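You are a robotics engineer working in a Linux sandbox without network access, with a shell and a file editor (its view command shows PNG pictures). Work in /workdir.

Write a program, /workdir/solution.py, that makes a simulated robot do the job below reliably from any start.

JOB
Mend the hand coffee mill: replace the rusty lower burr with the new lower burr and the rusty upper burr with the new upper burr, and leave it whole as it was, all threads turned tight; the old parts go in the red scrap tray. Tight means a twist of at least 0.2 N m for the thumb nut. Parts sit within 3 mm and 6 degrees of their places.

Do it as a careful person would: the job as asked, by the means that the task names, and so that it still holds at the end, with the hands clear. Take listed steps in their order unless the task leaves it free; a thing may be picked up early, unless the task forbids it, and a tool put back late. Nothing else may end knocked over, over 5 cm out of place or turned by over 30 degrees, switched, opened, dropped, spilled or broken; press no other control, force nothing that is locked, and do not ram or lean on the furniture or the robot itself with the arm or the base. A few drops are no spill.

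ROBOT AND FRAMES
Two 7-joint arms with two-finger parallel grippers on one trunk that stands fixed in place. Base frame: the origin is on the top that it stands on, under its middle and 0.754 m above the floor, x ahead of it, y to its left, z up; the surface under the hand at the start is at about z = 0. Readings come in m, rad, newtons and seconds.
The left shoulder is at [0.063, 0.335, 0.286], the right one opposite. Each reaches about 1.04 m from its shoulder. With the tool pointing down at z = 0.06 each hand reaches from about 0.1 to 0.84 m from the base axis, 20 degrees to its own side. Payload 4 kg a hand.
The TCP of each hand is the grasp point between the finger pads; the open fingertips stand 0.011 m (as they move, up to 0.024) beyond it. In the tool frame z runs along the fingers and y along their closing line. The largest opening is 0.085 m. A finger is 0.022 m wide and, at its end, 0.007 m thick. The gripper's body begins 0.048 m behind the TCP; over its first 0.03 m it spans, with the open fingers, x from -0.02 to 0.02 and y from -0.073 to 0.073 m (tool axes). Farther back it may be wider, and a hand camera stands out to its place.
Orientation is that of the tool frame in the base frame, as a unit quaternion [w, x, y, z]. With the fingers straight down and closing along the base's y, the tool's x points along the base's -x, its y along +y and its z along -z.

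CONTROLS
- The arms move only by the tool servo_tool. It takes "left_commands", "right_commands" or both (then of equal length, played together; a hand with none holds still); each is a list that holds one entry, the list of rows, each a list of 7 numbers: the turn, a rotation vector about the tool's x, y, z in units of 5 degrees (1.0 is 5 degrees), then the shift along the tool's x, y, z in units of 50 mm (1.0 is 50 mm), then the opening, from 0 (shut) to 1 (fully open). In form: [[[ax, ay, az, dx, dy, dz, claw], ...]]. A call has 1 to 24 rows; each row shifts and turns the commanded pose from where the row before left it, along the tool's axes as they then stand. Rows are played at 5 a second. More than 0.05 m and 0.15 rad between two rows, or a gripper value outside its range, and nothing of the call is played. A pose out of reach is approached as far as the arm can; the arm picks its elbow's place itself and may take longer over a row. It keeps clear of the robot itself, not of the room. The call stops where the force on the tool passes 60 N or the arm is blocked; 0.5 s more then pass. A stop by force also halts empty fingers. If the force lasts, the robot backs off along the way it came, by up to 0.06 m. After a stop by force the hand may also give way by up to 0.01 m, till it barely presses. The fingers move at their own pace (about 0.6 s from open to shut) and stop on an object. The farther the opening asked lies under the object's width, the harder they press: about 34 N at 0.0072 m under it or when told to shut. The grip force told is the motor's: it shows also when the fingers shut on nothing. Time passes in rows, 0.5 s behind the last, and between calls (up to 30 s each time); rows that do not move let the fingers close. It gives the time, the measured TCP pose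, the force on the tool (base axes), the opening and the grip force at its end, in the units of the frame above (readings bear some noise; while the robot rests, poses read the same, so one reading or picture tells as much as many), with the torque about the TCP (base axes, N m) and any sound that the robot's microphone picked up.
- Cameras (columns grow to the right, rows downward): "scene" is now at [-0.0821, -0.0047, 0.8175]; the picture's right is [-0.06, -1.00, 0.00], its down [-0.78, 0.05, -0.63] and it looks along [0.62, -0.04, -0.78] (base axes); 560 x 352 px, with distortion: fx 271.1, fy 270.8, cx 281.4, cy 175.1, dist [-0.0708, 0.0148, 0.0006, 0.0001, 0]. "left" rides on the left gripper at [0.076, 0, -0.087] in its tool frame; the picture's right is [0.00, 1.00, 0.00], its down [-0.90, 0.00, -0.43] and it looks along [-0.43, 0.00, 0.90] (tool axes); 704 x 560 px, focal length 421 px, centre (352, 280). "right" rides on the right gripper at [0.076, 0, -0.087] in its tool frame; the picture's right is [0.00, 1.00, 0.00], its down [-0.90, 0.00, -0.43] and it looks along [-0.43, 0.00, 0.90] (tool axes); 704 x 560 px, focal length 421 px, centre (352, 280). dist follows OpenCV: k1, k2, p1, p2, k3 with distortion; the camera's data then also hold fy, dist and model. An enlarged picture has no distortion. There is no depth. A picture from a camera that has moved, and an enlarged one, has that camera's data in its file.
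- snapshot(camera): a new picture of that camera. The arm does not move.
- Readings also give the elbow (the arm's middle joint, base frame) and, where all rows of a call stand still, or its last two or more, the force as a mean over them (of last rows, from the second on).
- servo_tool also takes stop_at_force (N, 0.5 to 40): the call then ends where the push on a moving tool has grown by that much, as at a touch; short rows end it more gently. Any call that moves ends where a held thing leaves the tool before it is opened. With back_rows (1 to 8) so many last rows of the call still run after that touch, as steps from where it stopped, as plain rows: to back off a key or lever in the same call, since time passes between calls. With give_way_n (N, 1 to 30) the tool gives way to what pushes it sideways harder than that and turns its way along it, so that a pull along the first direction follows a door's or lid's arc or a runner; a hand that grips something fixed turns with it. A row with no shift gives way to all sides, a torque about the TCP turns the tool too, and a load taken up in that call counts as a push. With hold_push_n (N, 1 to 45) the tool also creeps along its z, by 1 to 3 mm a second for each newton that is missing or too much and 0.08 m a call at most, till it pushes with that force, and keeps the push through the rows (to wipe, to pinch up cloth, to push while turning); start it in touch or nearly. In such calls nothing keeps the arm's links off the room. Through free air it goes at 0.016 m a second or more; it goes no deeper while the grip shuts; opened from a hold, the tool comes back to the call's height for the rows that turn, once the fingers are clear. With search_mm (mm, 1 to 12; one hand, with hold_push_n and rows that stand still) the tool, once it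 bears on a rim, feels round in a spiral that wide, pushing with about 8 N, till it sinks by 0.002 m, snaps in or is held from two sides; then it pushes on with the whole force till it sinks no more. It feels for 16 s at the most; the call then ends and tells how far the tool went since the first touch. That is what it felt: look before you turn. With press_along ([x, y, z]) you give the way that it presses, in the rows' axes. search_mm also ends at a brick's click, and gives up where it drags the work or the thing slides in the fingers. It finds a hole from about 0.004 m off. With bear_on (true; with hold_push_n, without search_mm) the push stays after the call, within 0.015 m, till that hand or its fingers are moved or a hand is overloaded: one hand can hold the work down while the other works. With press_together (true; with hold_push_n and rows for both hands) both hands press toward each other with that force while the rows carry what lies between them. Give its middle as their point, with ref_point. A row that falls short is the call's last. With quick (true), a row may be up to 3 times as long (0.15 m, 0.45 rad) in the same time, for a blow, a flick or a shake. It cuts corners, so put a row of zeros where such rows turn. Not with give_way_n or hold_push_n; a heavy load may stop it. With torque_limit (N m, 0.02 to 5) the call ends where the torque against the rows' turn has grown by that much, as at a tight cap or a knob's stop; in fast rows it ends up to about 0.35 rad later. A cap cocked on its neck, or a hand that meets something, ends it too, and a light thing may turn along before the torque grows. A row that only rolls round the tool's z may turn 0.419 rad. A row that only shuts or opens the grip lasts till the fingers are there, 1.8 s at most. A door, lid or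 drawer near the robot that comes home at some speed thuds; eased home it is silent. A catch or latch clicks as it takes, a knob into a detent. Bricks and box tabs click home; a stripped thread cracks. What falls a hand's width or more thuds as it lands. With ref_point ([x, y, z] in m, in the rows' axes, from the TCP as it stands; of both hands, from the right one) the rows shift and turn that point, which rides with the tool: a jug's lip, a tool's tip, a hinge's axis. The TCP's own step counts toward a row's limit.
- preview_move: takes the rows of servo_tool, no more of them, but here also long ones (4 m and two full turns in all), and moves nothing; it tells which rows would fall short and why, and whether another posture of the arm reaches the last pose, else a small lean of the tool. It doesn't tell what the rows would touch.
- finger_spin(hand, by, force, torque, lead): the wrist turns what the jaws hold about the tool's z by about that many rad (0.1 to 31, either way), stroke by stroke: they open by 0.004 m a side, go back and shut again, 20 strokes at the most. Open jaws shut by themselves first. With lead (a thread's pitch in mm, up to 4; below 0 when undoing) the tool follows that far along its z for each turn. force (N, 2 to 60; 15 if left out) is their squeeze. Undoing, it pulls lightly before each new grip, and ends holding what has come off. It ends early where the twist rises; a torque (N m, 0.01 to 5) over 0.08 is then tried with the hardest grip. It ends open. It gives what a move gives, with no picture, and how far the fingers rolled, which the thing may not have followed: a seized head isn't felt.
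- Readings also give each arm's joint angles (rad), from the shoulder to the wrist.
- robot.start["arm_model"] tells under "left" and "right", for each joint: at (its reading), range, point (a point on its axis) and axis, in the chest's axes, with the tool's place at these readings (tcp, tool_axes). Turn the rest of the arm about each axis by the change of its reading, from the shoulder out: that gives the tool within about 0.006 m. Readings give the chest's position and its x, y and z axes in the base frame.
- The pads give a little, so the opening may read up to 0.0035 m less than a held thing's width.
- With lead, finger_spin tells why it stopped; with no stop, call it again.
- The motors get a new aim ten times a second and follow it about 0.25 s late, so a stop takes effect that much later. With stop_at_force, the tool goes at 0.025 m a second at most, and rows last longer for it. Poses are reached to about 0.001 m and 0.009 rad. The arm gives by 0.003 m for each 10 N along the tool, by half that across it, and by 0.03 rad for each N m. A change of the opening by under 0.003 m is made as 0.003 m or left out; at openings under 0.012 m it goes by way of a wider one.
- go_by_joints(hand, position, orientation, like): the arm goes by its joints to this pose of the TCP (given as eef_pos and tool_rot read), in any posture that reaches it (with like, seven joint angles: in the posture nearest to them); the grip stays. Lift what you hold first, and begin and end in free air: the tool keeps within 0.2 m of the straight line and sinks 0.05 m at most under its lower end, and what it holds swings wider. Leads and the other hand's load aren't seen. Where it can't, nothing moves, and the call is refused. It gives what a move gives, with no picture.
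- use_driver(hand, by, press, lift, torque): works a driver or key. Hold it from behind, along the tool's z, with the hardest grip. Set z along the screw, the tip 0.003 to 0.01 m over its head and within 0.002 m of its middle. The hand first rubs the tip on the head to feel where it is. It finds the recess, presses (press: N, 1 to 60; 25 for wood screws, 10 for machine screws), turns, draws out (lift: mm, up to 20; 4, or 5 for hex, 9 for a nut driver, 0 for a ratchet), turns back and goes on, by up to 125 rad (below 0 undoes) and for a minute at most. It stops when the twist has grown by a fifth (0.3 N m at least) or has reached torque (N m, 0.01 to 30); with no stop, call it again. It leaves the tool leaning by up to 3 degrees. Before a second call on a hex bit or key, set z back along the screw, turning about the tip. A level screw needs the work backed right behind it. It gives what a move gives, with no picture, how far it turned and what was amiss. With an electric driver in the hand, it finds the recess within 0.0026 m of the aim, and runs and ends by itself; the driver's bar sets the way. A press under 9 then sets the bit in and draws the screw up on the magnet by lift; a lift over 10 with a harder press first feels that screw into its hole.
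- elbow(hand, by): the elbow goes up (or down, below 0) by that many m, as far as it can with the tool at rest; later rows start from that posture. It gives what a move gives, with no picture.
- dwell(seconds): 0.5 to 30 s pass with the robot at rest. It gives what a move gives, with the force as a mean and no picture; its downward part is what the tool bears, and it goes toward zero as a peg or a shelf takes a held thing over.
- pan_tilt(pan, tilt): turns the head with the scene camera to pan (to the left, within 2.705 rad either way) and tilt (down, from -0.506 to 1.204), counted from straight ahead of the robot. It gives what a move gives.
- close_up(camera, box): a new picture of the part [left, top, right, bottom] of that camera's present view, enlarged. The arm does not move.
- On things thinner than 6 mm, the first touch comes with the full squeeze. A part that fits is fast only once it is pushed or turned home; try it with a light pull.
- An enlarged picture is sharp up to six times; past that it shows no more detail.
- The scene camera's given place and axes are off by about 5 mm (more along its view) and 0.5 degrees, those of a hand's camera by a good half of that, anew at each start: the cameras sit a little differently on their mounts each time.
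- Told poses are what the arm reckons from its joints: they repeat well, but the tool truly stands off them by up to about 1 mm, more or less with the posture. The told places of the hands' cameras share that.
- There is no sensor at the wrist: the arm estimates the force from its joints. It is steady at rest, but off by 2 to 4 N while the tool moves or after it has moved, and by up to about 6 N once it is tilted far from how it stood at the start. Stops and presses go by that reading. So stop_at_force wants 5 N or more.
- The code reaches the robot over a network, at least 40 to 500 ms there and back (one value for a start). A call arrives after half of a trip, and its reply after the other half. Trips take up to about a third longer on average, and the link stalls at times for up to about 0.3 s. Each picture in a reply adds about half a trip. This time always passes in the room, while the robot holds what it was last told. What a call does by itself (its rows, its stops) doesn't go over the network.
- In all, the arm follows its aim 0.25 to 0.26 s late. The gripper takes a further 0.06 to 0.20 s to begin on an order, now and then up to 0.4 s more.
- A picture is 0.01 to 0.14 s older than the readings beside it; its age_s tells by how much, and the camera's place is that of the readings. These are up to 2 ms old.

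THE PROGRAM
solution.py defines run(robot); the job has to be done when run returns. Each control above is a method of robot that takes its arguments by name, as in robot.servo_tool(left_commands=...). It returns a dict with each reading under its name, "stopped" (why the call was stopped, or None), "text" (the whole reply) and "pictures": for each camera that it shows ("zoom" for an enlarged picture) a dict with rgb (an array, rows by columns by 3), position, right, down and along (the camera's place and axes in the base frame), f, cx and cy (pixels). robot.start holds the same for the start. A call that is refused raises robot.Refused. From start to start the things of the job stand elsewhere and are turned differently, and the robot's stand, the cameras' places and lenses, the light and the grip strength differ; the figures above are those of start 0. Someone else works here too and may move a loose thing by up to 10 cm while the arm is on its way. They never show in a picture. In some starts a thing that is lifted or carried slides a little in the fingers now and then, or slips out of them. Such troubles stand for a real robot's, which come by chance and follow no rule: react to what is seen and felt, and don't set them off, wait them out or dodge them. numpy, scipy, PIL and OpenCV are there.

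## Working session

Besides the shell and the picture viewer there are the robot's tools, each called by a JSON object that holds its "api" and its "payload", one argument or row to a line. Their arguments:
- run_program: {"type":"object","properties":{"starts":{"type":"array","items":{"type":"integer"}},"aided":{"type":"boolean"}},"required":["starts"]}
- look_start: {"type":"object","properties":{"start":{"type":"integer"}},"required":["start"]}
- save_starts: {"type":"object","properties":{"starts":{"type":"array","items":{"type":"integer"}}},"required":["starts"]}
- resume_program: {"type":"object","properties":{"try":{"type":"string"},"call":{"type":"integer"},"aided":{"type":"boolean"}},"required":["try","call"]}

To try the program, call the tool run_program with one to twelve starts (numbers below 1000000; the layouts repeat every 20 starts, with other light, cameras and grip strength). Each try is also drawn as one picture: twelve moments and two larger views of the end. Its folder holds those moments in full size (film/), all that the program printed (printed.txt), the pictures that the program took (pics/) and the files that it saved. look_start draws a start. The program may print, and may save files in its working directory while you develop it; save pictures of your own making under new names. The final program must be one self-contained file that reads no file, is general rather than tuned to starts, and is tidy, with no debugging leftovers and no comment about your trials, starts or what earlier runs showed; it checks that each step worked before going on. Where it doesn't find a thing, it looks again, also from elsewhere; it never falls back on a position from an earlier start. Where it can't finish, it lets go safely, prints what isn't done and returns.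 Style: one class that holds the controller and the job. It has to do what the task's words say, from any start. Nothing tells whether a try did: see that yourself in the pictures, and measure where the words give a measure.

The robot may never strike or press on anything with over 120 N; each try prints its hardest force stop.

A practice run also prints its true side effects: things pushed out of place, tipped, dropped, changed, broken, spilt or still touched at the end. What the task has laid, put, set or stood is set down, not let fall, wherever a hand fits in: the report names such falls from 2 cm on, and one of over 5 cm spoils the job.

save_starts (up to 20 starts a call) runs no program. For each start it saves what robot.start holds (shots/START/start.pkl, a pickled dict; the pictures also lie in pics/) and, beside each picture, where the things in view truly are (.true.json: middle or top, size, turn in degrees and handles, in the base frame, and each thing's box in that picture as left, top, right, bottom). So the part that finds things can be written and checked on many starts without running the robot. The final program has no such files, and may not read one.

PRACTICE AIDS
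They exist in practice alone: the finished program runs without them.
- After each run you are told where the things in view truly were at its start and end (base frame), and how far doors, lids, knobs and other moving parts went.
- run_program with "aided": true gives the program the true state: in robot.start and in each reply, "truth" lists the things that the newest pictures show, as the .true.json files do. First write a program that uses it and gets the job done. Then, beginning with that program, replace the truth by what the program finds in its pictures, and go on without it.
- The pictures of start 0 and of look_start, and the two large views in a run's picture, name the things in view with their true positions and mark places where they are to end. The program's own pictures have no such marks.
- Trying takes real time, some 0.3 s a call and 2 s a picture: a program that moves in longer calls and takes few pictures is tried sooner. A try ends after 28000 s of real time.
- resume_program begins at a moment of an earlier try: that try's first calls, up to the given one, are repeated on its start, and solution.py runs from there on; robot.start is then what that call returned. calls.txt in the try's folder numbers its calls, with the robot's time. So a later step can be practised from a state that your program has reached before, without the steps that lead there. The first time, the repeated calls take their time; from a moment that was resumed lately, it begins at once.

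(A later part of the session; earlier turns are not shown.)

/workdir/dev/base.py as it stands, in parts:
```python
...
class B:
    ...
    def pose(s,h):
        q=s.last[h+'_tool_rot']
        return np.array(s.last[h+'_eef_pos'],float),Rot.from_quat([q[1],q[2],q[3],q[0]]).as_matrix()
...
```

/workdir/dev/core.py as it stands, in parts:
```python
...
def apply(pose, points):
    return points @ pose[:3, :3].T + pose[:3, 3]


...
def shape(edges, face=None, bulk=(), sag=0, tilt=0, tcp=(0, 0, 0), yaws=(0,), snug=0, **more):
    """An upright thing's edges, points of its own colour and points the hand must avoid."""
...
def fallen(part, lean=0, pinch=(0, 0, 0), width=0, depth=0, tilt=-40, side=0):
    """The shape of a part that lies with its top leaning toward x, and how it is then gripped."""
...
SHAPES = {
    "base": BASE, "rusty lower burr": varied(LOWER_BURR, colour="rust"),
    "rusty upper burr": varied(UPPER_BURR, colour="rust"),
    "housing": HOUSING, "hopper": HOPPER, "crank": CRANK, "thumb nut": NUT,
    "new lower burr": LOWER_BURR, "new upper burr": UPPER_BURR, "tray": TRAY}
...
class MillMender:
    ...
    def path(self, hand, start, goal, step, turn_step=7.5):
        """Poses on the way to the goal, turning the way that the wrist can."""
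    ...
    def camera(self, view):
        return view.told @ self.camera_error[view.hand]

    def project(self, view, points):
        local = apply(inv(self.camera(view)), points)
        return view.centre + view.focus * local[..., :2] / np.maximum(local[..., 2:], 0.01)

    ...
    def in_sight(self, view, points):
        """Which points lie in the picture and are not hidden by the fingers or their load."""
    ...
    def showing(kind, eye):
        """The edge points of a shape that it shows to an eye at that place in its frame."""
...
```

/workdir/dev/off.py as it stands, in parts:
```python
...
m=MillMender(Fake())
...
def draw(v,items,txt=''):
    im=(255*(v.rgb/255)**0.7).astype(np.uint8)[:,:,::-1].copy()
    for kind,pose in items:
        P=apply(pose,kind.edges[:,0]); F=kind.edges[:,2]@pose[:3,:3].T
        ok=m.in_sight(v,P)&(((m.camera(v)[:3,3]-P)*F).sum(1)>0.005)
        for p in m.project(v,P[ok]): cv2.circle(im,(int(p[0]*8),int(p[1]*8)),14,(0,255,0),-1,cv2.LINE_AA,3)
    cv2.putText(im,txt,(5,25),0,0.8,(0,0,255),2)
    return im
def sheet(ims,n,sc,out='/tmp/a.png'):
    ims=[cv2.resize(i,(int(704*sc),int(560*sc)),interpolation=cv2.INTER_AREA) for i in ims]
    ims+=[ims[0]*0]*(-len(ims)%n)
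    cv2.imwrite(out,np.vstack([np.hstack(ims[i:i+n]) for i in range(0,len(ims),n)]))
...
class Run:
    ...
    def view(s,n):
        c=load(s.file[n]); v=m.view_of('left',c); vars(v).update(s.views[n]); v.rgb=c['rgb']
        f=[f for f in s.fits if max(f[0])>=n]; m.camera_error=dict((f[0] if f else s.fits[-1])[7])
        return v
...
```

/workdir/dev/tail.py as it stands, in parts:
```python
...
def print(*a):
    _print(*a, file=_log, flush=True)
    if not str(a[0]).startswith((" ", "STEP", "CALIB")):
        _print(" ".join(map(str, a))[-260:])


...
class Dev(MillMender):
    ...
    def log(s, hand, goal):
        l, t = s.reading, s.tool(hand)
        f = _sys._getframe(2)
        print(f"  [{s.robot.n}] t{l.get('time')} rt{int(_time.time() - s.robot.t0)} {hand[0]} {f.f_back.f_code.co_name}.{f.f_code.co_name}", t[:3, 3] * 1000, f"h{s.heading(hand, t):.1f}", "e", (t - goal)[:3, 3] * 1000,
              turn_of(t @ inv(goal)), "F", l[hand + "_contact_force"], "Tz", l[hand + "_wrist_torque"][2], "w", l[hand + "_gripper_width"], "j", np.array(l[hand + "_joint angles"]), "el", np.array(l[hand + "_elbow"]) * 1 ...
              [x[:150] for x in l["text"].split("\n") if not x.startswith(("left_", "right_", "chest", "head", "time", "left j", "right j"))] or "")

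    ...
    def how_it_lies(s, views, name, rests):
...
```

View /tmp/a.png

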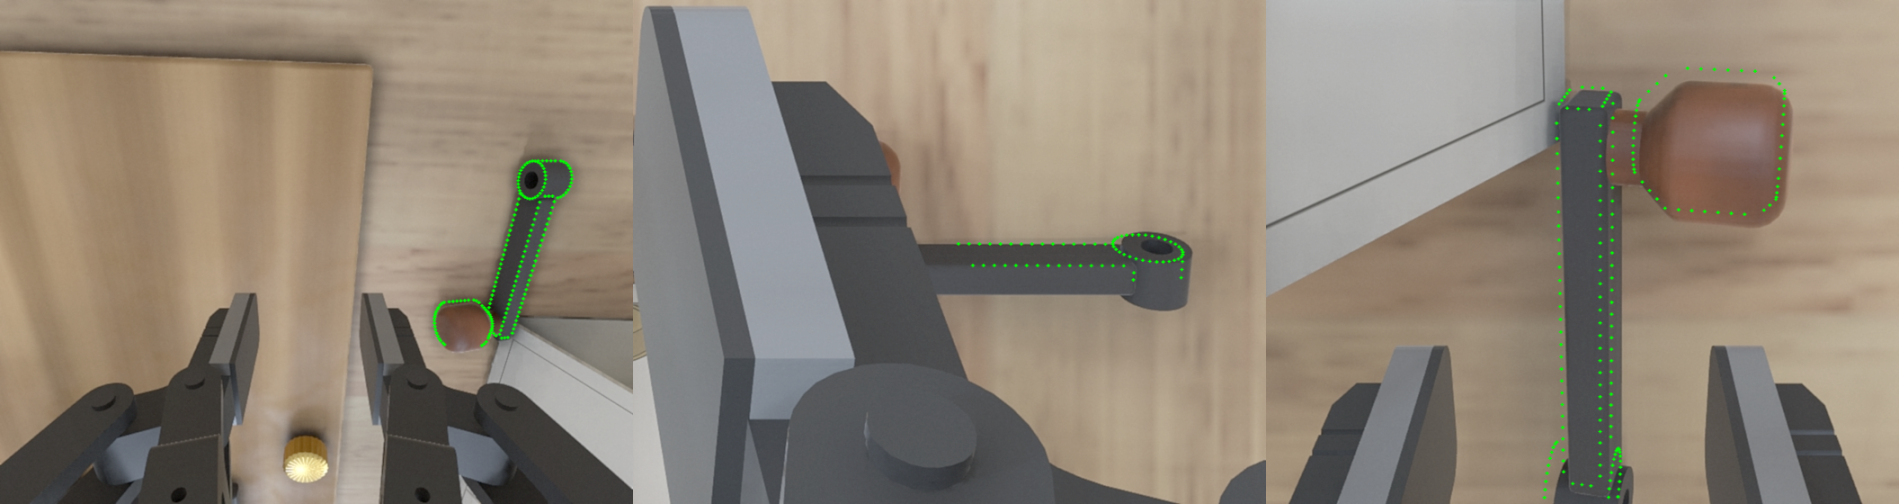

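{"api": "run_program", "payload": {
  "starts": [20,24,27,31],
  "aided": true
}}

```text
start 20: the program ran to its end; ended at 982 s after 446 calls; force stops 0; side effects: mill housing is still touched; picture: runs/015_start20/film.png
truly, at the start (base frame, m): new lower burr middle [0.486, -0.175, 0.019], turned 176.0 degrees; new upper burr middle [0.545, -0.25, 0.023], turned 90.0 degrees; burr housing middle [0.505, 0.02, 0.139], turned 90.0 degrees; bean hopper middle [0.505, 0.02, 0.191], turned 90.0 degrees; mill crank middle [0.505, 0.064, 0.246], turned 90.0 degrees; thumb nut middle [0.505, 0.02, 0.247], turned 90.0 degrees; rusty upper burr middle [0.505, 0.02, 0.14], turned 90.0 degrees; mill scrap top [0.545, 0.275, 0.016], turned 90.0 degrees; coffee mill leaflet middle [0.175, 0.02, 0.133], turned 90.0 degrees; coffee mill base middle [0.508, 0.02, 0.131], turned 90.0 degrees; oak work board middle [0.48, 0.02, 0.006], turned 90.0 degrees; red scrap tray middle [0.545, 0.275, 0.025], turned 90.0 degrees
truly, at the end (base frame, m): new lower burr middle [0.486, -0.175, 0.019], turned 176.0 degrees; new upper burr middle [0.545, -0.25, 0.023], turned 90.0 degrees; burr housing middle [0.426, 0.29, 0.059], turned 105.0 degrees; bean hopper middle [0.404, 0.191, 0.043], turned 7.0 degrees; mill crank middle [0.37, -0.194, 0.015], turned -125.0 degrees; thumb nut middle [0.423, -0.111, 0.021], turned -37.0 degrees; rusty lower burr middle [0.505, 0.02, 0.123], turned 90.0 degrees; rusty upper burr middle [0.505, 0.02, 0.14], turned 90.0 degrees; mill scrap top [0.545, 0.275, 0.016], turned 90.0 degrees; red scrap tray middle [0.545, 0.275, 0.025], turned 90.0 degrees; coffee mill base middle [0.508, 0.02, 0.131], turned 90.0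 degrees; oak work board middle [0.48, 0.02, 0.006], turned 90.0 degrees; coffee mill leaflet middle [0.175, 0.02, 0.133], turned 90.0 degrees
[ 423.2 -110.2    9.6] lean 1.3 yaw 0.0 [(0.39, 90, 83), (0.47, 180, 0), (0.69, 0, 0)] cpu 2 TRUE [0.423, -0.111, 0.021] [0.012, 0.03] yaw -37.0 tilt 0
RECOVERED thumb nut True  TRUE [0.423, -0.111, 0.021] [0.012, 0.03] yaw -37.0 tilt 0
DROPPED crank flip [ 396.1 -227.8   79.1] lean 130.0 yaw 171.3
LIES [161] crank True 0 [ 396.6 -155.2    9.8] lean 3.4 yaw 53.8 [(0.52, 0, 54), (0.38, 75, -38)] cpu 6 TRUE [0.37, -0.194, 0.015] [-0.018, 0.048] yaw -126.0 tilt 168
RECOVERED crank True  TRUE [0.37, -0.194, 0.015] [-0.018, 0.048] yaw -126.0 tilt 168
DROPPED hopper side [372.6 205.9  68.5] lean 125.0 yaw 85.4
LIES [207] hopper True 0 [413.3 192.1   7.1] lean 2.5 yaw -0.0 [(0.41, 90, 129), (0.59, 57, 84), (0.37, 180, 0), (0.6, 0, 0)] cpu 7 TRUE [0.41, 0.174, 0.042] [-0.018, 0.103] yaw 108.0 tilt 54
Mishap: the hopper is nowhere to be seen.
LIES [236] hopper True 57 [409.4 172.1  10.3] lean 3.4 yaw 83.2 [(0.38, 90, 46), (0.65, 57, 83), (0.34, 180, 0), (0.43, 0, 0)] cpu 7 TRUE [0.41, 0.174, 0.042] [-0.018, 0.103] yaw 108.0 tilt 54
LIES [266] hopper False 0 [425.5 190.9  12. ] lean 0.0 yaw -90.0 [(0.32, 180, 0), (0.39, 90, 32), (0.34, 0, 0), (0.39, 57, -68)] cpu 8 TRUE [0.426, 0.19, 0.039] [0.012, 0.066] yaw -76.0 tilt 0
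LIES [270] hopper True 90 [410.5 189.2  17.6] lean 11.3 yaw 2.2 [(0.34, 0, 0), (0.43, 57, 97), (0.44, 90, 2), (0.42, 180, 0)] cpu 8 TRUE [0.426, 0.19, 0.039] [0.012, 0.066] yaw -76.0 tilt 0
LIES [296] hopper True 180 [426.  132.1   4.6] lean 4.0 yaw 0.0 [(0.33, 0, 0), (0.43, 57, 41), (0.4, 90, 72), (0.45, 180, 0)] cpu 8 TRUE [0.427, 0.132, 0.039] [0.012, 0.066] yaw -154.0 tilt 0
Mishap: the fingers did not close on the hopper.
LIES [316] hopper True 57 [426.4 115.8   4.8] lean 7.2 yaw 95.6 [(0.32, 180, 0), (0.44, 90, 92), (0.44, 57, 96), (0.33, 0, 0)] cpu 8 TRUE [0.426, 0.133, 0.039] [0.012, 0.066] yaw -152.0 tilt 0
RECOVERED hopper False  TRUE [0.424, 0.22, 0.302] [0.241, 0.363] yaw 13.0 tilt 46
DROPPED housing side [400.2 352.   61.5] lean 141.0 yaw -93.5
LIES [384] housing True 90 [401.9 321.5  11.4] lean 0.4 yaw 86.6 [(0.22, 0, 0), (0.7, 90, 87), (0.36, 180, 0)] cpu 4 TRUE [0.402, 0.31, 0.051] [0.007, 0.095] yaw -3.0 tilt 90
Mishap: something is in the way of the housing.
Mishap: something is in the way of the housing.
Mishap: something is in the way of the housing.
Mishap: something is in the way of the housing.
Mishap: something is in the way of the housing.
RECOVERED housing False  TRUE [0.426, 0.428, 0.315] [0.264, 0.365] yaw 106.0 tilt 23

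start 24: the program ran to its end; ended at 1345 s after 618 calls; force stops 0; side effects: none; picture: runs/015_start24/film.png
truly, at the start (base frame, m): new lower burr middle [0.46, -0.247, 0.019], turned -100.0 degrees; new upper burr middle [0.545, -0.25, 0.023], turned 90.0 degrees; burr housing middle [0.505, 0.02, 0.139], turned 90.0 degrees; bean hopper middle [0.505, 0.02, 0.191], turned 90.0 degrees; mill crank middle [0.505, 0.064, 0.246], turned 90.0 degrees; thumb nut middle [0.505, 0.02, 0.247], turned 90.0 degrees; rusty upper burr middle [0.505, 0.02, 0.14], turned 90.0 degrees; mill scrap top [0.545, 0.275, 0.016], turned 90.0 degrees; coffee mill leaflet middle [0.175, 0.02, 0.133], turned 90.0 degrees; coffee mill base middle [0.508, 0.02, 0.131], turned 90.0 degrees; oak work board middle [0.48, 0.02, 0.006], turned 90.0 degrees
truly, at the end (base frame, m): new lower burr middle [0.426, -0.231, 0.019], turned 37.0 degrees; new upper burr middle [0.545, -0.25, 0.023], turned 90.0 degrees; burr housing middle [0.423, 0.298, 0.047], turned 137.0 degrees; bean hopper middle [0.418, 0.179, 0.042], turned 124.0 degrees; mill crank middle [0.441, -0.161, 0.033], turned 180.0 degrees; thumb nut middle [0.407, -0.11, 0.021], turned 20.0 degrees; rusty lower burr middle [0.505, 0.02, 0.123], turned 90.0 degrees; rusty upper burr middle [0.505, 0.02, 0.14], turned 90.0 degrees; mill scrap top [0.545, 0.275, 0.016], turned 90.0 degrees; coffee mill base middle [0.508, 0.02, 0.131], turned 90.0 degrees; oak work board middle [0.48, 0.02, 0.006], turned 90.0 degrees; icing tip middle [0.13, -0.28, 0.019], turned 99.0 degrees; coffee mill leaflet middle [0.175, 0.02, 0.133], turned 90.0 degrees; red scrap tray middle [0.545, 0.275, 0.025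], turned 90.0 degrees
7, 180, 0), (0.38, 90, 152), (0.31, 0, 0), (0.41, 57, 94)] cpu 7 TRUE [0.426, 0.189, 0.039] [0.012, 0.066] yaw -74.0 tilt 0
LIES [322] hopper True 0 [409.3 183.5  -2.3] lean 5.5 yaw 0.1 [(0.35, 90, 95), (0.36, 57, -36), (0.34, 180, 0), (0.44, 0, 0)] cpu 6 TRUE [0.418, 0.179, 0.042] [-0.018, 0.103] yaw 124.0 tilt 54
Mishap: the hopper is nowhere to be seen.
LIES [351] hopper True 0 [410.8 183.3  -4.1] lean 3.9 yaw 0.1 [(0.38, 90, 62), (0.37, 57, 33), (0.33, 180, 0), (0.44, 0, 0)] cpu 6 TRUE [0.418, 0.179, 0.042] [-0.018, 0.103] yaw 124.0 tilt 54
Mishap: the hopper is nowhere to be seen.
LIES [378] hopper True 0 [407.8 188.    8.7] lean 12.9 yaw 0.7 [(0.38, 90, 63), (0.36, 57, 74), (0.33, 180, 0), (0.55, 0, 1)] cpu 6 TRUE [0.418, 0.179, 0.042] [-0.018, 0.103] yaw 124.0 tilt 54
Mishap: the hopper is nowhere to be seen.
RECOVERED hopper False  TRUE [0.418, 0.179, 0.042] [-0.018, 0.103] yaw 124.0 tilt 54
ABUSE FAILED it found no way there; nothing moved
LIES [452] housing True 180 [424.8 299.5 -13.7] lean 1.0 yaw -0.0 [(0.24, 90, -80), (0.74, 0, 0), (0.77, 180, 0)] cpu 4 TRUE [0.425, 0.301, 0.047] [0.012, 0.082] yaw 89.0 tilt 0
LIES [479] housing True 90 [400.4 344.5  11.7] lean 2.1 yaw 90.5 [(0.63, 90, 91), (0.21, 0, 0), (0.3, 180, 0)] cpu 4 TRUE [0.402, 0.335, 0.051] [-0.004, 0.106] yaw 0.0 tilt 90
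LIES [509] housing True 180 [426.3 297.1 -14. ] lean 2.0 yaw -0.0 [(0.26, 90, 175), (0.22, 0, 0), (0.64, 180, 0)] cpu 3 TRUE [0.426, 0.3, 0.047] [0.012, 0.082] yaw 136.0 tilt 0
Mishap: the housing slipped out of the fingers.
LIES [530] housing True 0 [423.1 296.3  12.4] lean 0.3 yaw -0.0 [(0.33, 90, 118), (0.75, 180, 0), (0.81, 0, 0)] cpu 2 TRUE [0.423, 0.298, 0.047] [0.012, 0.082] yaw 137.0 tilt 0
RECOVERED housing True  TRUE [0.423, 0.298, 0.047] [0.012, 0.082] yaw 137.0 tilt 0
ABUSE FAILED the new lower burr slipped out of the fingers
LIES [560] new lower burr True 180 [ 428.7 -276.5   13.7] lean 2.0 yaw 0.0 [(0.28, 90, 89), (0.76, 0, 0), (0.76, 180, 0)] cpu 2 TRUE [0.429, -0.276, 0.019] [0.012, 0.025] yaw -76.0 tilt 180
LIES [586] new lower burr True 90 [ 426.3 -250.3   11.8] lean 1.1 yaw 114.6 [(0.25, 180, 0), (0.75, 90, 115)] cpu 2 TRUE [0.427, -0.25, 0.04] [0.003, 0.077] yaw 24.0 tilt 90
LIES [611] new lower burr True 0 [ 426.3 -232.    12.9] lean 1.8 yaw 0.0 [(0.38, 90, 74), (0.67, 0, 0), (0.68, 180, 0)] cpu 2 TRUE [0.426, -0.231, 0.019] [0.012, 0.025] yaw 37.0 tilt 0
RECOVERED new lower burr True  TRUE [0.426, -0.231, 0.019] [0.012, 0.025] yaw 37.0 tilt 0

start 27: the program ran to its end; ended at 1174 s after 514 calls; force stops 0; side effects: mill housing is still touched; picture: runs/015_start27/film.png
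truly, at the start (base frame, m): new lower burr middle [0.511, -0.263, 0.019], turned 19.0 degrees; new upper burr middle [0.595, -0.3, 0.023], turned 90.0 degrees; burr housing middle [0.555, -0.03, 0.139], turned 90.0 degrees; bean hopper middle [0.555, -0.03, 0.191], turned 90.0 degrees; mill crank middle [0.555, 0.014, 0.246], turned 90.0 degrees; thumb nut middle [0.555, -0.03, 0.247], turned 90.0 degrees; mill scrap top [0.595, 0.225, 0.016], turned 90.0 degrees; coffee mill base middle [0.558, -0.03, 0.131], turned 90.0 degrees; coffee mill leaflet middle [0.225, -0.03, 0.133], turned 90.0 degrees; oak work board middle [0.53, -0.03, 0.006], turned 90.0 degrees
truly, at the end (base frame, m): new lower burr middle [0.511, -0.263, 0.019], turned 19.0 degrees; new upper burr middle [0.595, -0.3, 0.023], turned 90.0 degrees; burr housing middle [0.476, 0.246, 0.053], turned 164.0 degrees; bean hopper middle [0.462, 0.121, 0.043], turned 74.0 degrees; mill crank middle [0.563, -0.199, 0.033], turned 134.0 degrees; thumb nut middle [0.455, -0.14, 0.021], turned -34.0 degrees; rusty lower burr middle [0.555, -0.03, 0.123], turned 90.0 degrees; rusty upper burr middle [0.555, -0.03, 0.14], turned 90.0 degrees; mill scrap top [0.595, 0.225, 0.016], turned 90.0 degrees; red scrap tray middle [0.595, 0.225, 0.025], turned 90.0 degrees; coffee mill base middle [0.558, -0.03, 0.131], turned 90.0 degrees; oak work board middle [0.53, -0.03, 0.006], turned 90.0 degrees; coffee mill leaflet middle [0.225, -0.03, 0.133], turned 90.0 degrees; icing tip middle [0.18, -0.33, 0.019], turned 99.0 degrees
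.4, 90, 167), (0.45, 180, 0), (0.7, 0, 0)] cpu 2 TRUE [0.455, -0.14, 0.021] [0.012, 0.03] yaw -34.0 tilt 0
RECOVERED thumb nut True  TRUE [0.455, -0.14, 0.021] [0.012, 0.03] yaw -34.0 tilt 0
DROPPED crank side [ 397.1 -278.5   48.5] lean 130.0 yaw -16.2
LIES [168] crank True 75 [ 425.8 -288.3    8.4] lean 17.3 yaw -109.8 [(0.41, 0, -18), (0.52, 75, -110)] cpu 4 TRUE [0.412, -0.287, 0.019] [-0.003, 0.041] yaw -19.0 tilt 94
Mishap: it found no way there; nothing moved.
LIES [201] crank True 0 [ 594.5 -229.3   12.8] lean 2.2 yaw -46.3 [(0.56, 0, -46), (0.37, 75, -136)] cpu 5 TRUE [0.563, -0.199, 0.033] [0.009, 0.057] yaw 134.0 tilt 2
RECOVERED crank True  TRUE [0.563, -0.199, 0.033] [0.009, 0.057] yaw 134.0 tilt 2
ABUSE FAILED it found no way there; nothing moved
LIES [266] hopper True 57 [480.3 122.5   3.8] lean 5.6 yaw 103.6 [(0.27, 180, 0), (0.29, 0, 0), (0.36, 90, 102), (0.4, 57, 104)] cpu 6 TRUE [0.476, 0.141, 0.039] [0.012, 0.066] yaw -137.0 tilt 0
LIES [296] hopper True 57 [436.5 126.9  10.4] lean 4.4 yaw 126.7 [(0.53, 57, 129), (0.39, 90, 155), (0.28, 180, 0), (0.36, 0, 0)] cpu 7 TRUE [0.433, 0.127, 0.043] [-0.02, 0.106] yaw 24.0 tilt 53
Mishap: the fingers did not close on the hopper.
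LIES [318] hopper True 57 [471.1 133.3   9.6] lean 5.9 yaw 84.7 [(0.28, 0, 0), (0.55, 57, 85), (0.37, 90, 12), (0.33, 180, 0)] cpu 7 TRUE [0.473, 0.135, 0.042] [-0.018, 0.103] yaw 56.0 tilt 54
LIES [348] hopper True 57 [479.7 116.4   3.4] lean 4.2 yaw 90.6 [(0.32, 0, 0), (0.27, 180, 0), (0.42, 57, 91), (0.37, 90, 145)] cpu 6 TRUE [0.477, 0.141, 0.039] [0.012, 0.066] yaw -106.0 tilt 0
RECOVERED hopper False  TRUE [0.475, 0.173, 0.296] [0.237, 0.355] yaw 68.0 tilt 45
DROPPED housing side [460.  306.1  61. ] lean 141.0 yaw -97.7
LIES [415] housing True 90 [457.5 278.5  11.7] lean 1.0 yaw 82.5 [(0.21, 0, 0), (0.67, 90, 83), (0.32, 180, 0)] cpu 4 TRUE [0.454, 0.267, 0.051] [0.012, 0.09] yaw 172.0 tilt 90
LIES [445] housing True 180 [476.5 249.3 -16. ] lean 0.6 yaw 0.0 [(0.27, 90, -172), (0.25, 0, 0), (0.73, 180, 0)] cpu 4 TRUE [0.475, 0.249, 0.047] [0.012, 0.082] yaw 91.0 tilt 0
LIES [472] housing True 90 [480.2 299.3  12.2] lean 0.8 yaw 90.9 [(0.66, 90, 91), (0.19, 0, 0), (0.32, 180, 0)] cpu 4 TRUE [0.48, 0.288, 0.051] [0.001, 0.101] yaw 1.0 tilt 90
Mishap: something is in the way of the housing.
Mishap: something is in the way of the housing.
Mishap: something is in the way of the housing.
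RECOVERED housing False  TRUE [0.478, 0.38, 0.312] [0.262, 0.363] yaw 165.0 tilt 19

start 31: the program ran to its end; ended at 1119 s after 444 calls; force stops 0; side effects: mill housing is still touched; picture: runs/015_start31/film.png
truly, at the start (base frame, m): new lower burr middle [0.66, -0.156, 0.015], turned -21.0 degrees; new upper burr middle [0.595, -0.3, 0.023], turned 90.0 degrees; burr housing middle [0.555, -0.03, 0.139], turned 90.0 degrees; bean hopper middle [0.555, -0.03, 0.191], turned 90.0 degrees; mill crank middle [0.555, 0.014, 0.246], turned 90.0 degrees; thumb nut middle [0.555, -0.03, 0.247], turned 90.0 degrees; mill scrap top [0.595, 0.225, 0.016], turned 90.0 degrees; coffee mill base middle [0.558, -0.03, 0.131], turned 90.0 degrees; coffee mill leaflet middle [0.225, -0.03, 0.133], turned 90.0 degrees; oak work board middle [0.53, -0.03, 0.006], turned 90.0 degrees
truly, at the end (base frame, m): new lower burr middle [0.66, -0.156, 0.015], turned -21.0 degrees; new upper burr middle [0.595, -0.3, 0.023], turned 90.0 degrees; burr housing middle [0.473, 0.245, 0.053], turned -74.0 degrees; bean hopper middle [0.515, 0.094, 0.042], turned 104.0 degrees; mill crank middle [0.475, -0.265, 0.033], turned 90.0 degrees; thumb nut middle [0.456, -0.16, 0.021], turned -14.0 degrees; rusty lower burr middle [0.555, -0.03, 0.123], turned 90.0 degrees; rusty upper burr middle [0.555, -0.03, 0.14], turned 90.0 degrees; mill scrap top [0.595, 0.225, 0.016], turned 90.0 degrees; red scrap tray middle [0.595, 0.225, 0.025], turned 90.0 degrees; coffee mill base middle [0.558, -0.03, 0.131], turned 90.0 degrees; oak work board middle [0.53, -0.03, 0.006], turned 90.0 degrees; coffee mill leaflet middle [0.225, -0.03, 0.133], turned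 90.0 degrees; icing tip middle [0.18, -0.33, 0.019], turned 99.0 degrees
443, -0.154, 0.026] [0.009, 0.044] yaw -138.0 tilt 90
Mishap: the fingers did not close on the thumb nut.
LIES [127] thumb nut True 90 [ 480.  -194.6   11.3] lean 1.2 yaw -33.8 [(0.67, 90, -34), (0.4, 0, 0), (0.4, 180, 0)] cpu 2 TRUE [0.481, -0.195, 0.026] [0.011, 0.042] yaw -124.0 tilt 90
LIES [153] thumb nut True 0 [ 454.6 -159.8   12.4] lean 0.7 yaw 0.0 [(0.42, 90, 76), (0.48, 180, 0), (0.74, 0, 0)] cpu 2 TRUE [0.456, -0.16, 0.021] [0.012, 0.03] yaw -14.0 tilt 0
RECOVERED thumb nut True  TRUE [0.456, -0.16, 0.021] [0.012, 0.03] yaw -14.0 tilt 0
NO DROP POSE
LIES [196] crank True 0 [ 474.6 -310.    12.4] lean 2.3 yaw -89.4 [(0.64, 0, -89), (0.35, 75, 0)] cpu 5 TRUE [0.475, -0.265, 0.033] [0.009, 0.057] yaw 90.0 tilt 2
RECOVERED crank True  TRUE [0.475, -0.265, 0.033] [0.009, 0.057] yaw 90.0 tilt 2
ABUSE FAILED it found no way there; nothing moved
LIES [263] hopper True 57 [476.5 119.2   5.1] lean 3.6 yaw 91.1 [(0.32, 0, 0), (0.31, 180, 0), (0.38, 90, 98), (0.42, 57, 91)] cpu 6 TRUE [0.475, 0.14, 0.039] [0.012, 0.066] yaw -135.0 tilt 0
LIES [293] hopper True 57 [490.8 123.2  10.5] lean 5.7 yaw 64.8 [(0.36, 90, 11), (0.51, 57, 65), (0.3, 180, 1), (0.38, 0, 0)] cpu 6 TRUE [0.489, 0.125, 0.043] [-0.013, 0.1] yaw 79.0 tilt 53
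Mishap: the fingers did not close on the hopper.
LIES [312] hopper True 57 [504.6 100.4   5. ] lean 2.0 yaw 13.2 [(0.25, 180, 0), (0.35, 90, 24), (0.42, 57, 15), (0.32, 0, 0)] cpu 7 TRUE [0.512, 0.101, 0.043] [-0.011, 0.098] yaw 107.0 tilt 53
Mishap: it found no way there; nothing moved.
LIES [322] hopper True 57 [504.2  98.6   8.5] lean 1.7 yaw 14.7 [(0.38, 90, -163), (0.41, 57, 15), (0.31, 180, 0), (0.32, 0, 0)] cpu 7 TRUE [0.512, 0.101, 0.043] [-0.011, 0.098] yaw 107.0 tilt 53
Mishap: the fingers met something above the hopper.
RECOVERED hopper False  TRUE [0.512, 0.101, 0.043] [-0.011, 0.098] yaw 107.0 tilt 53
ABUSE FAILED it found no way there; nothing moved
LIES [377] housing True 180 [476.  249.1 -15. ] lean 0.8 yaw 0.0 [(0.27, 90, -124), (0.24, 0, 0), (0.7, 180, 0)] cpu 4 TRUE [0.476, 0.249, 0.047] [0.012, 0.082] yaw 90.0 tilt 0
LIES [402] housing True 90 [457.7 298.5  11.2] lean 2.8 yaw 90.3 [(0.65, 90, 90), (0.23, 0, 0), (0.35, 180, 0)] cpu 4 TRUE [0.456, 0.287, 0.051] [0.003, 0.099] yaw -180.0 tilt 90
Mishap: something is in the way of the housing.
Mishap: something is in the way of the housing.
Mishap: something is in the way of the housing.
RECOVERED housing False  TRUE [0.473, 0.384, 0.311] [0.268, 0.354] yaw -74.0 tilt 10
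```

```bash
cd /workdir/dev && cat > lies.py <<'X'
from off import *
TRUE = {"housing": "burr housing", "hopper": "bean hopper", "crank": "mill crank"}
def cases(pat='01[5-9]_*',only=None):
    for d in sorted(glob.glob('/workdir/runs/'+pat)):
        if not os.path.exists(d+'/log.pkl'): continue
        r=Run(os.path.basename(d))
        for ns,name,err in r.states.get('lies',[]):
            if only and name not in only: continue
            vs=[r.view(n) for n in ns]
            k=max(k for k in r.states if k!='lies' and k<=ns[0])
            vars(m).update(pickle.loads(r.states[k])); m.camera_error=dict(err); m.shape=dict(SHAPES); m.held=None
            t=vs[0].truth.get(TRUE.get(name,name))
            yield os.path.basename(d)+':%d'%ns[0],name,vs,t
def draw2(v,kind,pose,txt=''):
    im=draw(v,[],txt)
    P=apply(pose,m.showing(kind,(inv(pose)@m.camera(v))[:3,3])[:,0])
    for p in m.project(v,P[m.in_sight(v,P)]): cv2.circle(im,(int(p[0]*8),int(p[1]*8)),12,(0,255,0),-1,cv2.LINE_AA,3)
    return im
X
python3 - <<'X'
from lies import *
ims=[]
for tag,name,vs,t in cases(only=['hopper']):
    print(tag,t['centre'],t['tilt'])
    if len(ims)<24 and tag not in('015_start20:270','015_start20:316','015_start24:351','015_start24:378'): ims+=[draw(v,[],tag+' %d'%t['tilt']) for v in vs]
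sheet(ims,6,0.47)
X
```

```text
015_start20:207 [0.41, 0.174, 0.042] 54
015_start20:236 [0.41, 0.174, 0.042] 54
015_start20:266 [0.426, 0.19, 0.039] 0
015_start20:270 [0.426, 0.19, 0.039] 0
015_start20:296 [0.427, 0.132, 0.039] 0
015_start20:316 [0.426, 0.133, 0.039] 0
015_start24:264 [0.433, 0.195, 0.042] 54
015_start24:292 [0.426, 0.189, 0.039] 0
015_start24:322 [0.418, 0.179, 0.042] 54
015_start24:351 [0.418, 0.179, 0.042] 54
015_start24:378 [0.418, 0.179, 0.042] 54
015_start27:266 [0.476, 0.141, 0.039] 0
015_start27:296 [0.433, 0.127, 0.043] 53
015_start27:318 [0.473, 0.135, 0.042] 54
015_start27:348 [0.477, 0.141, 0.039] 0
015_start31:263 [0.475, 0.14, 0.039] 0
015_start31:293 [0.489, 0.125, 0.043] 53
015_start31:312 [0.512, 0.101, 0.043] 53
015_start31:322 [0.512, 0.101, 0.043] 53
```

View /tmp/a.png

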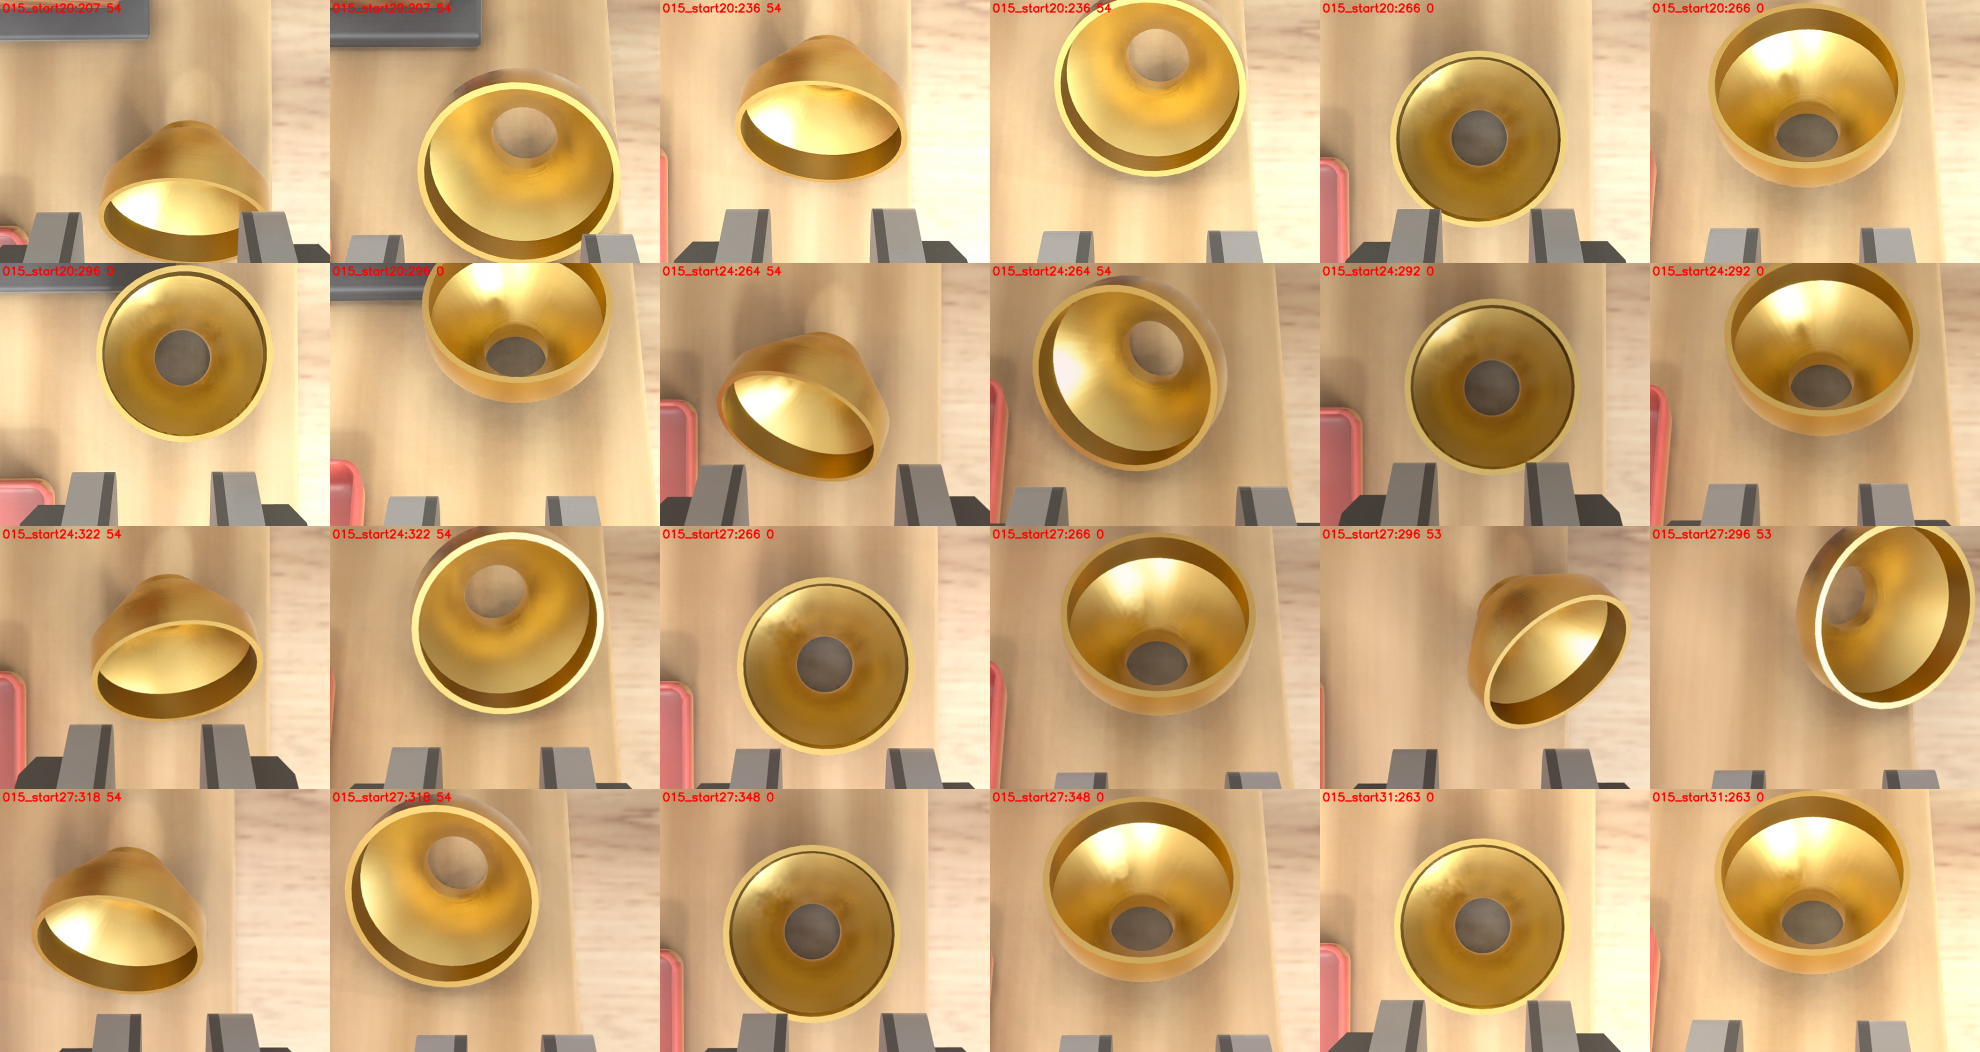

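```bash
cd /workdir/dev && python3 - <<'X'
from lies import *
ims=[]
want=('015_start20:236','015_start20:384','015_start20:161','015_start27:168','015_start31:196','015_start31:127','015_start24:452','015_start24:586')
for tag,name,vs,t in cases():
    print(tag,name,t['centre'],t['tilt'])
    if tag in want or (name=='thumb nut' and t['tilt']>100):
        part=SHAPES[name]; rests=[fallen(part,*x) for x in ((),*part.rests)]
        m.how_it_lies(vs,name,rests); k=m.shape[name]; p=m.pose[name]
        if not k.hulls: k=rests[0]; p=p@inv(k.lying)
        ims+=[draw2(v,k,p,tag+' %d'%t['tilt']) for v in vs]
sheet(ims,4,0.7)
X
```

```text
015_start20:120 thumb nut [0.423, -0.111, 0.021] 0
015_start20:161 crank [0.37, -0.194, 0.015] 168
015_start20:207 hopper [0.41, 0.174, 0.042] 54
015_start20:236 hopper [0.41, 0.174, 0.042] 54
015_start20:266 hopper [0.426, 0.19, 0.039] 0
015_start20:270 hopper [0.426, 0.19, 0.039] 0
015_start20:296 hopper [0.427, 0.132, 0.039] 0
015_start20:316 hopper [0.426, 0.133, 0.039] 0
015_start20:384 housing [0.402, 0.31, 0.051] 90
015_start24:111 thumb nut [0.423, -0.123, 0.026] 90
015_start24:141 thumb nut [0.407, -0.11, 0.021] 0
015_start24:186 crank [0.36, -0.277, 0.018] 94
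015_start24:217 crank [0.441, -0.161, 0.033] 2
015_start24:264 hopper [0.433, 0.195, 0.042] 54
015_start24:292 hopper [0.426, 0.189, 0.039] 0
015_start24:322 hopper [0.418, 0.179, 0.042] 54
015_start24:351 hopper [0.418, 0.179, 0.042] 54
015_start24:378 hopper [0.418, 0.179, 0.042] 54
015_start24:452 housing [0.425, 0.301, 0.047] 0
015_start24:479 housing [0.402, 0.335, 0.051] 90
015_start24:509 housing [0.426, 0.3, 0.047] 0
015_start24:530 housing [0.423, 0.298, 0.047] 0
015_start24:560 new lower burr [0.429, -0.276, 0.019] 180
015_start24:586 new lower burr [0.427, -0.25, 0.04] 90
015_start24:611 new lower burr [0.426, -0.231, 0.019] 0
015_start27:124 thumb nut [0.455, -0.14, 0.021] 0
015_start27:168 crank [0.412, -0.287, 0.019] 94
015_start27:201 crank [0.563, -0.199, 0.033] 2
015_start27:266 hopper [0.476, 0.141, 0.039] 0
015_start27:296 hopper [0.433, 0.127, 0.043] 53
015_start27:318 hopper [0.473, 0.135, 0.042] 54
015_start27:348 hopper [0.477, 0.141, 0.039] 0
015_start27:415 housing [0.454, 0.267, 0.051] 90
015_start27:445 housing [0.475, 0.249, 0.047] 0
015_start27:472 housing [0.48, 0.288, 0.051] 90
015_start31:109 thumb nut [0.443, -0.154, 0.026] 90
015_start31:127 thumb nut [0.481, -0.195, 0.026] 90
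015_start31:153 thumb nut [0.456, -0.16, 0.021] 0
015_start31:196 crank [0.475, -0.265, 0.033] 2
015_start31:263 hopper [0.475, 0.14, 0.039] 0
015_start31:293 hopper [0.489, 0.125, 0.043] 53
015_start31:312 hopper [0.512, 0.101, 0.043] 53
015_start31:322 hopper [0.512, 0.101, 0.043] 53
015_start31:377 housing [0.476, 0.249, 0.047] 0
015_start31:402 housing [0.456, 0.287, 0.051] 90
```

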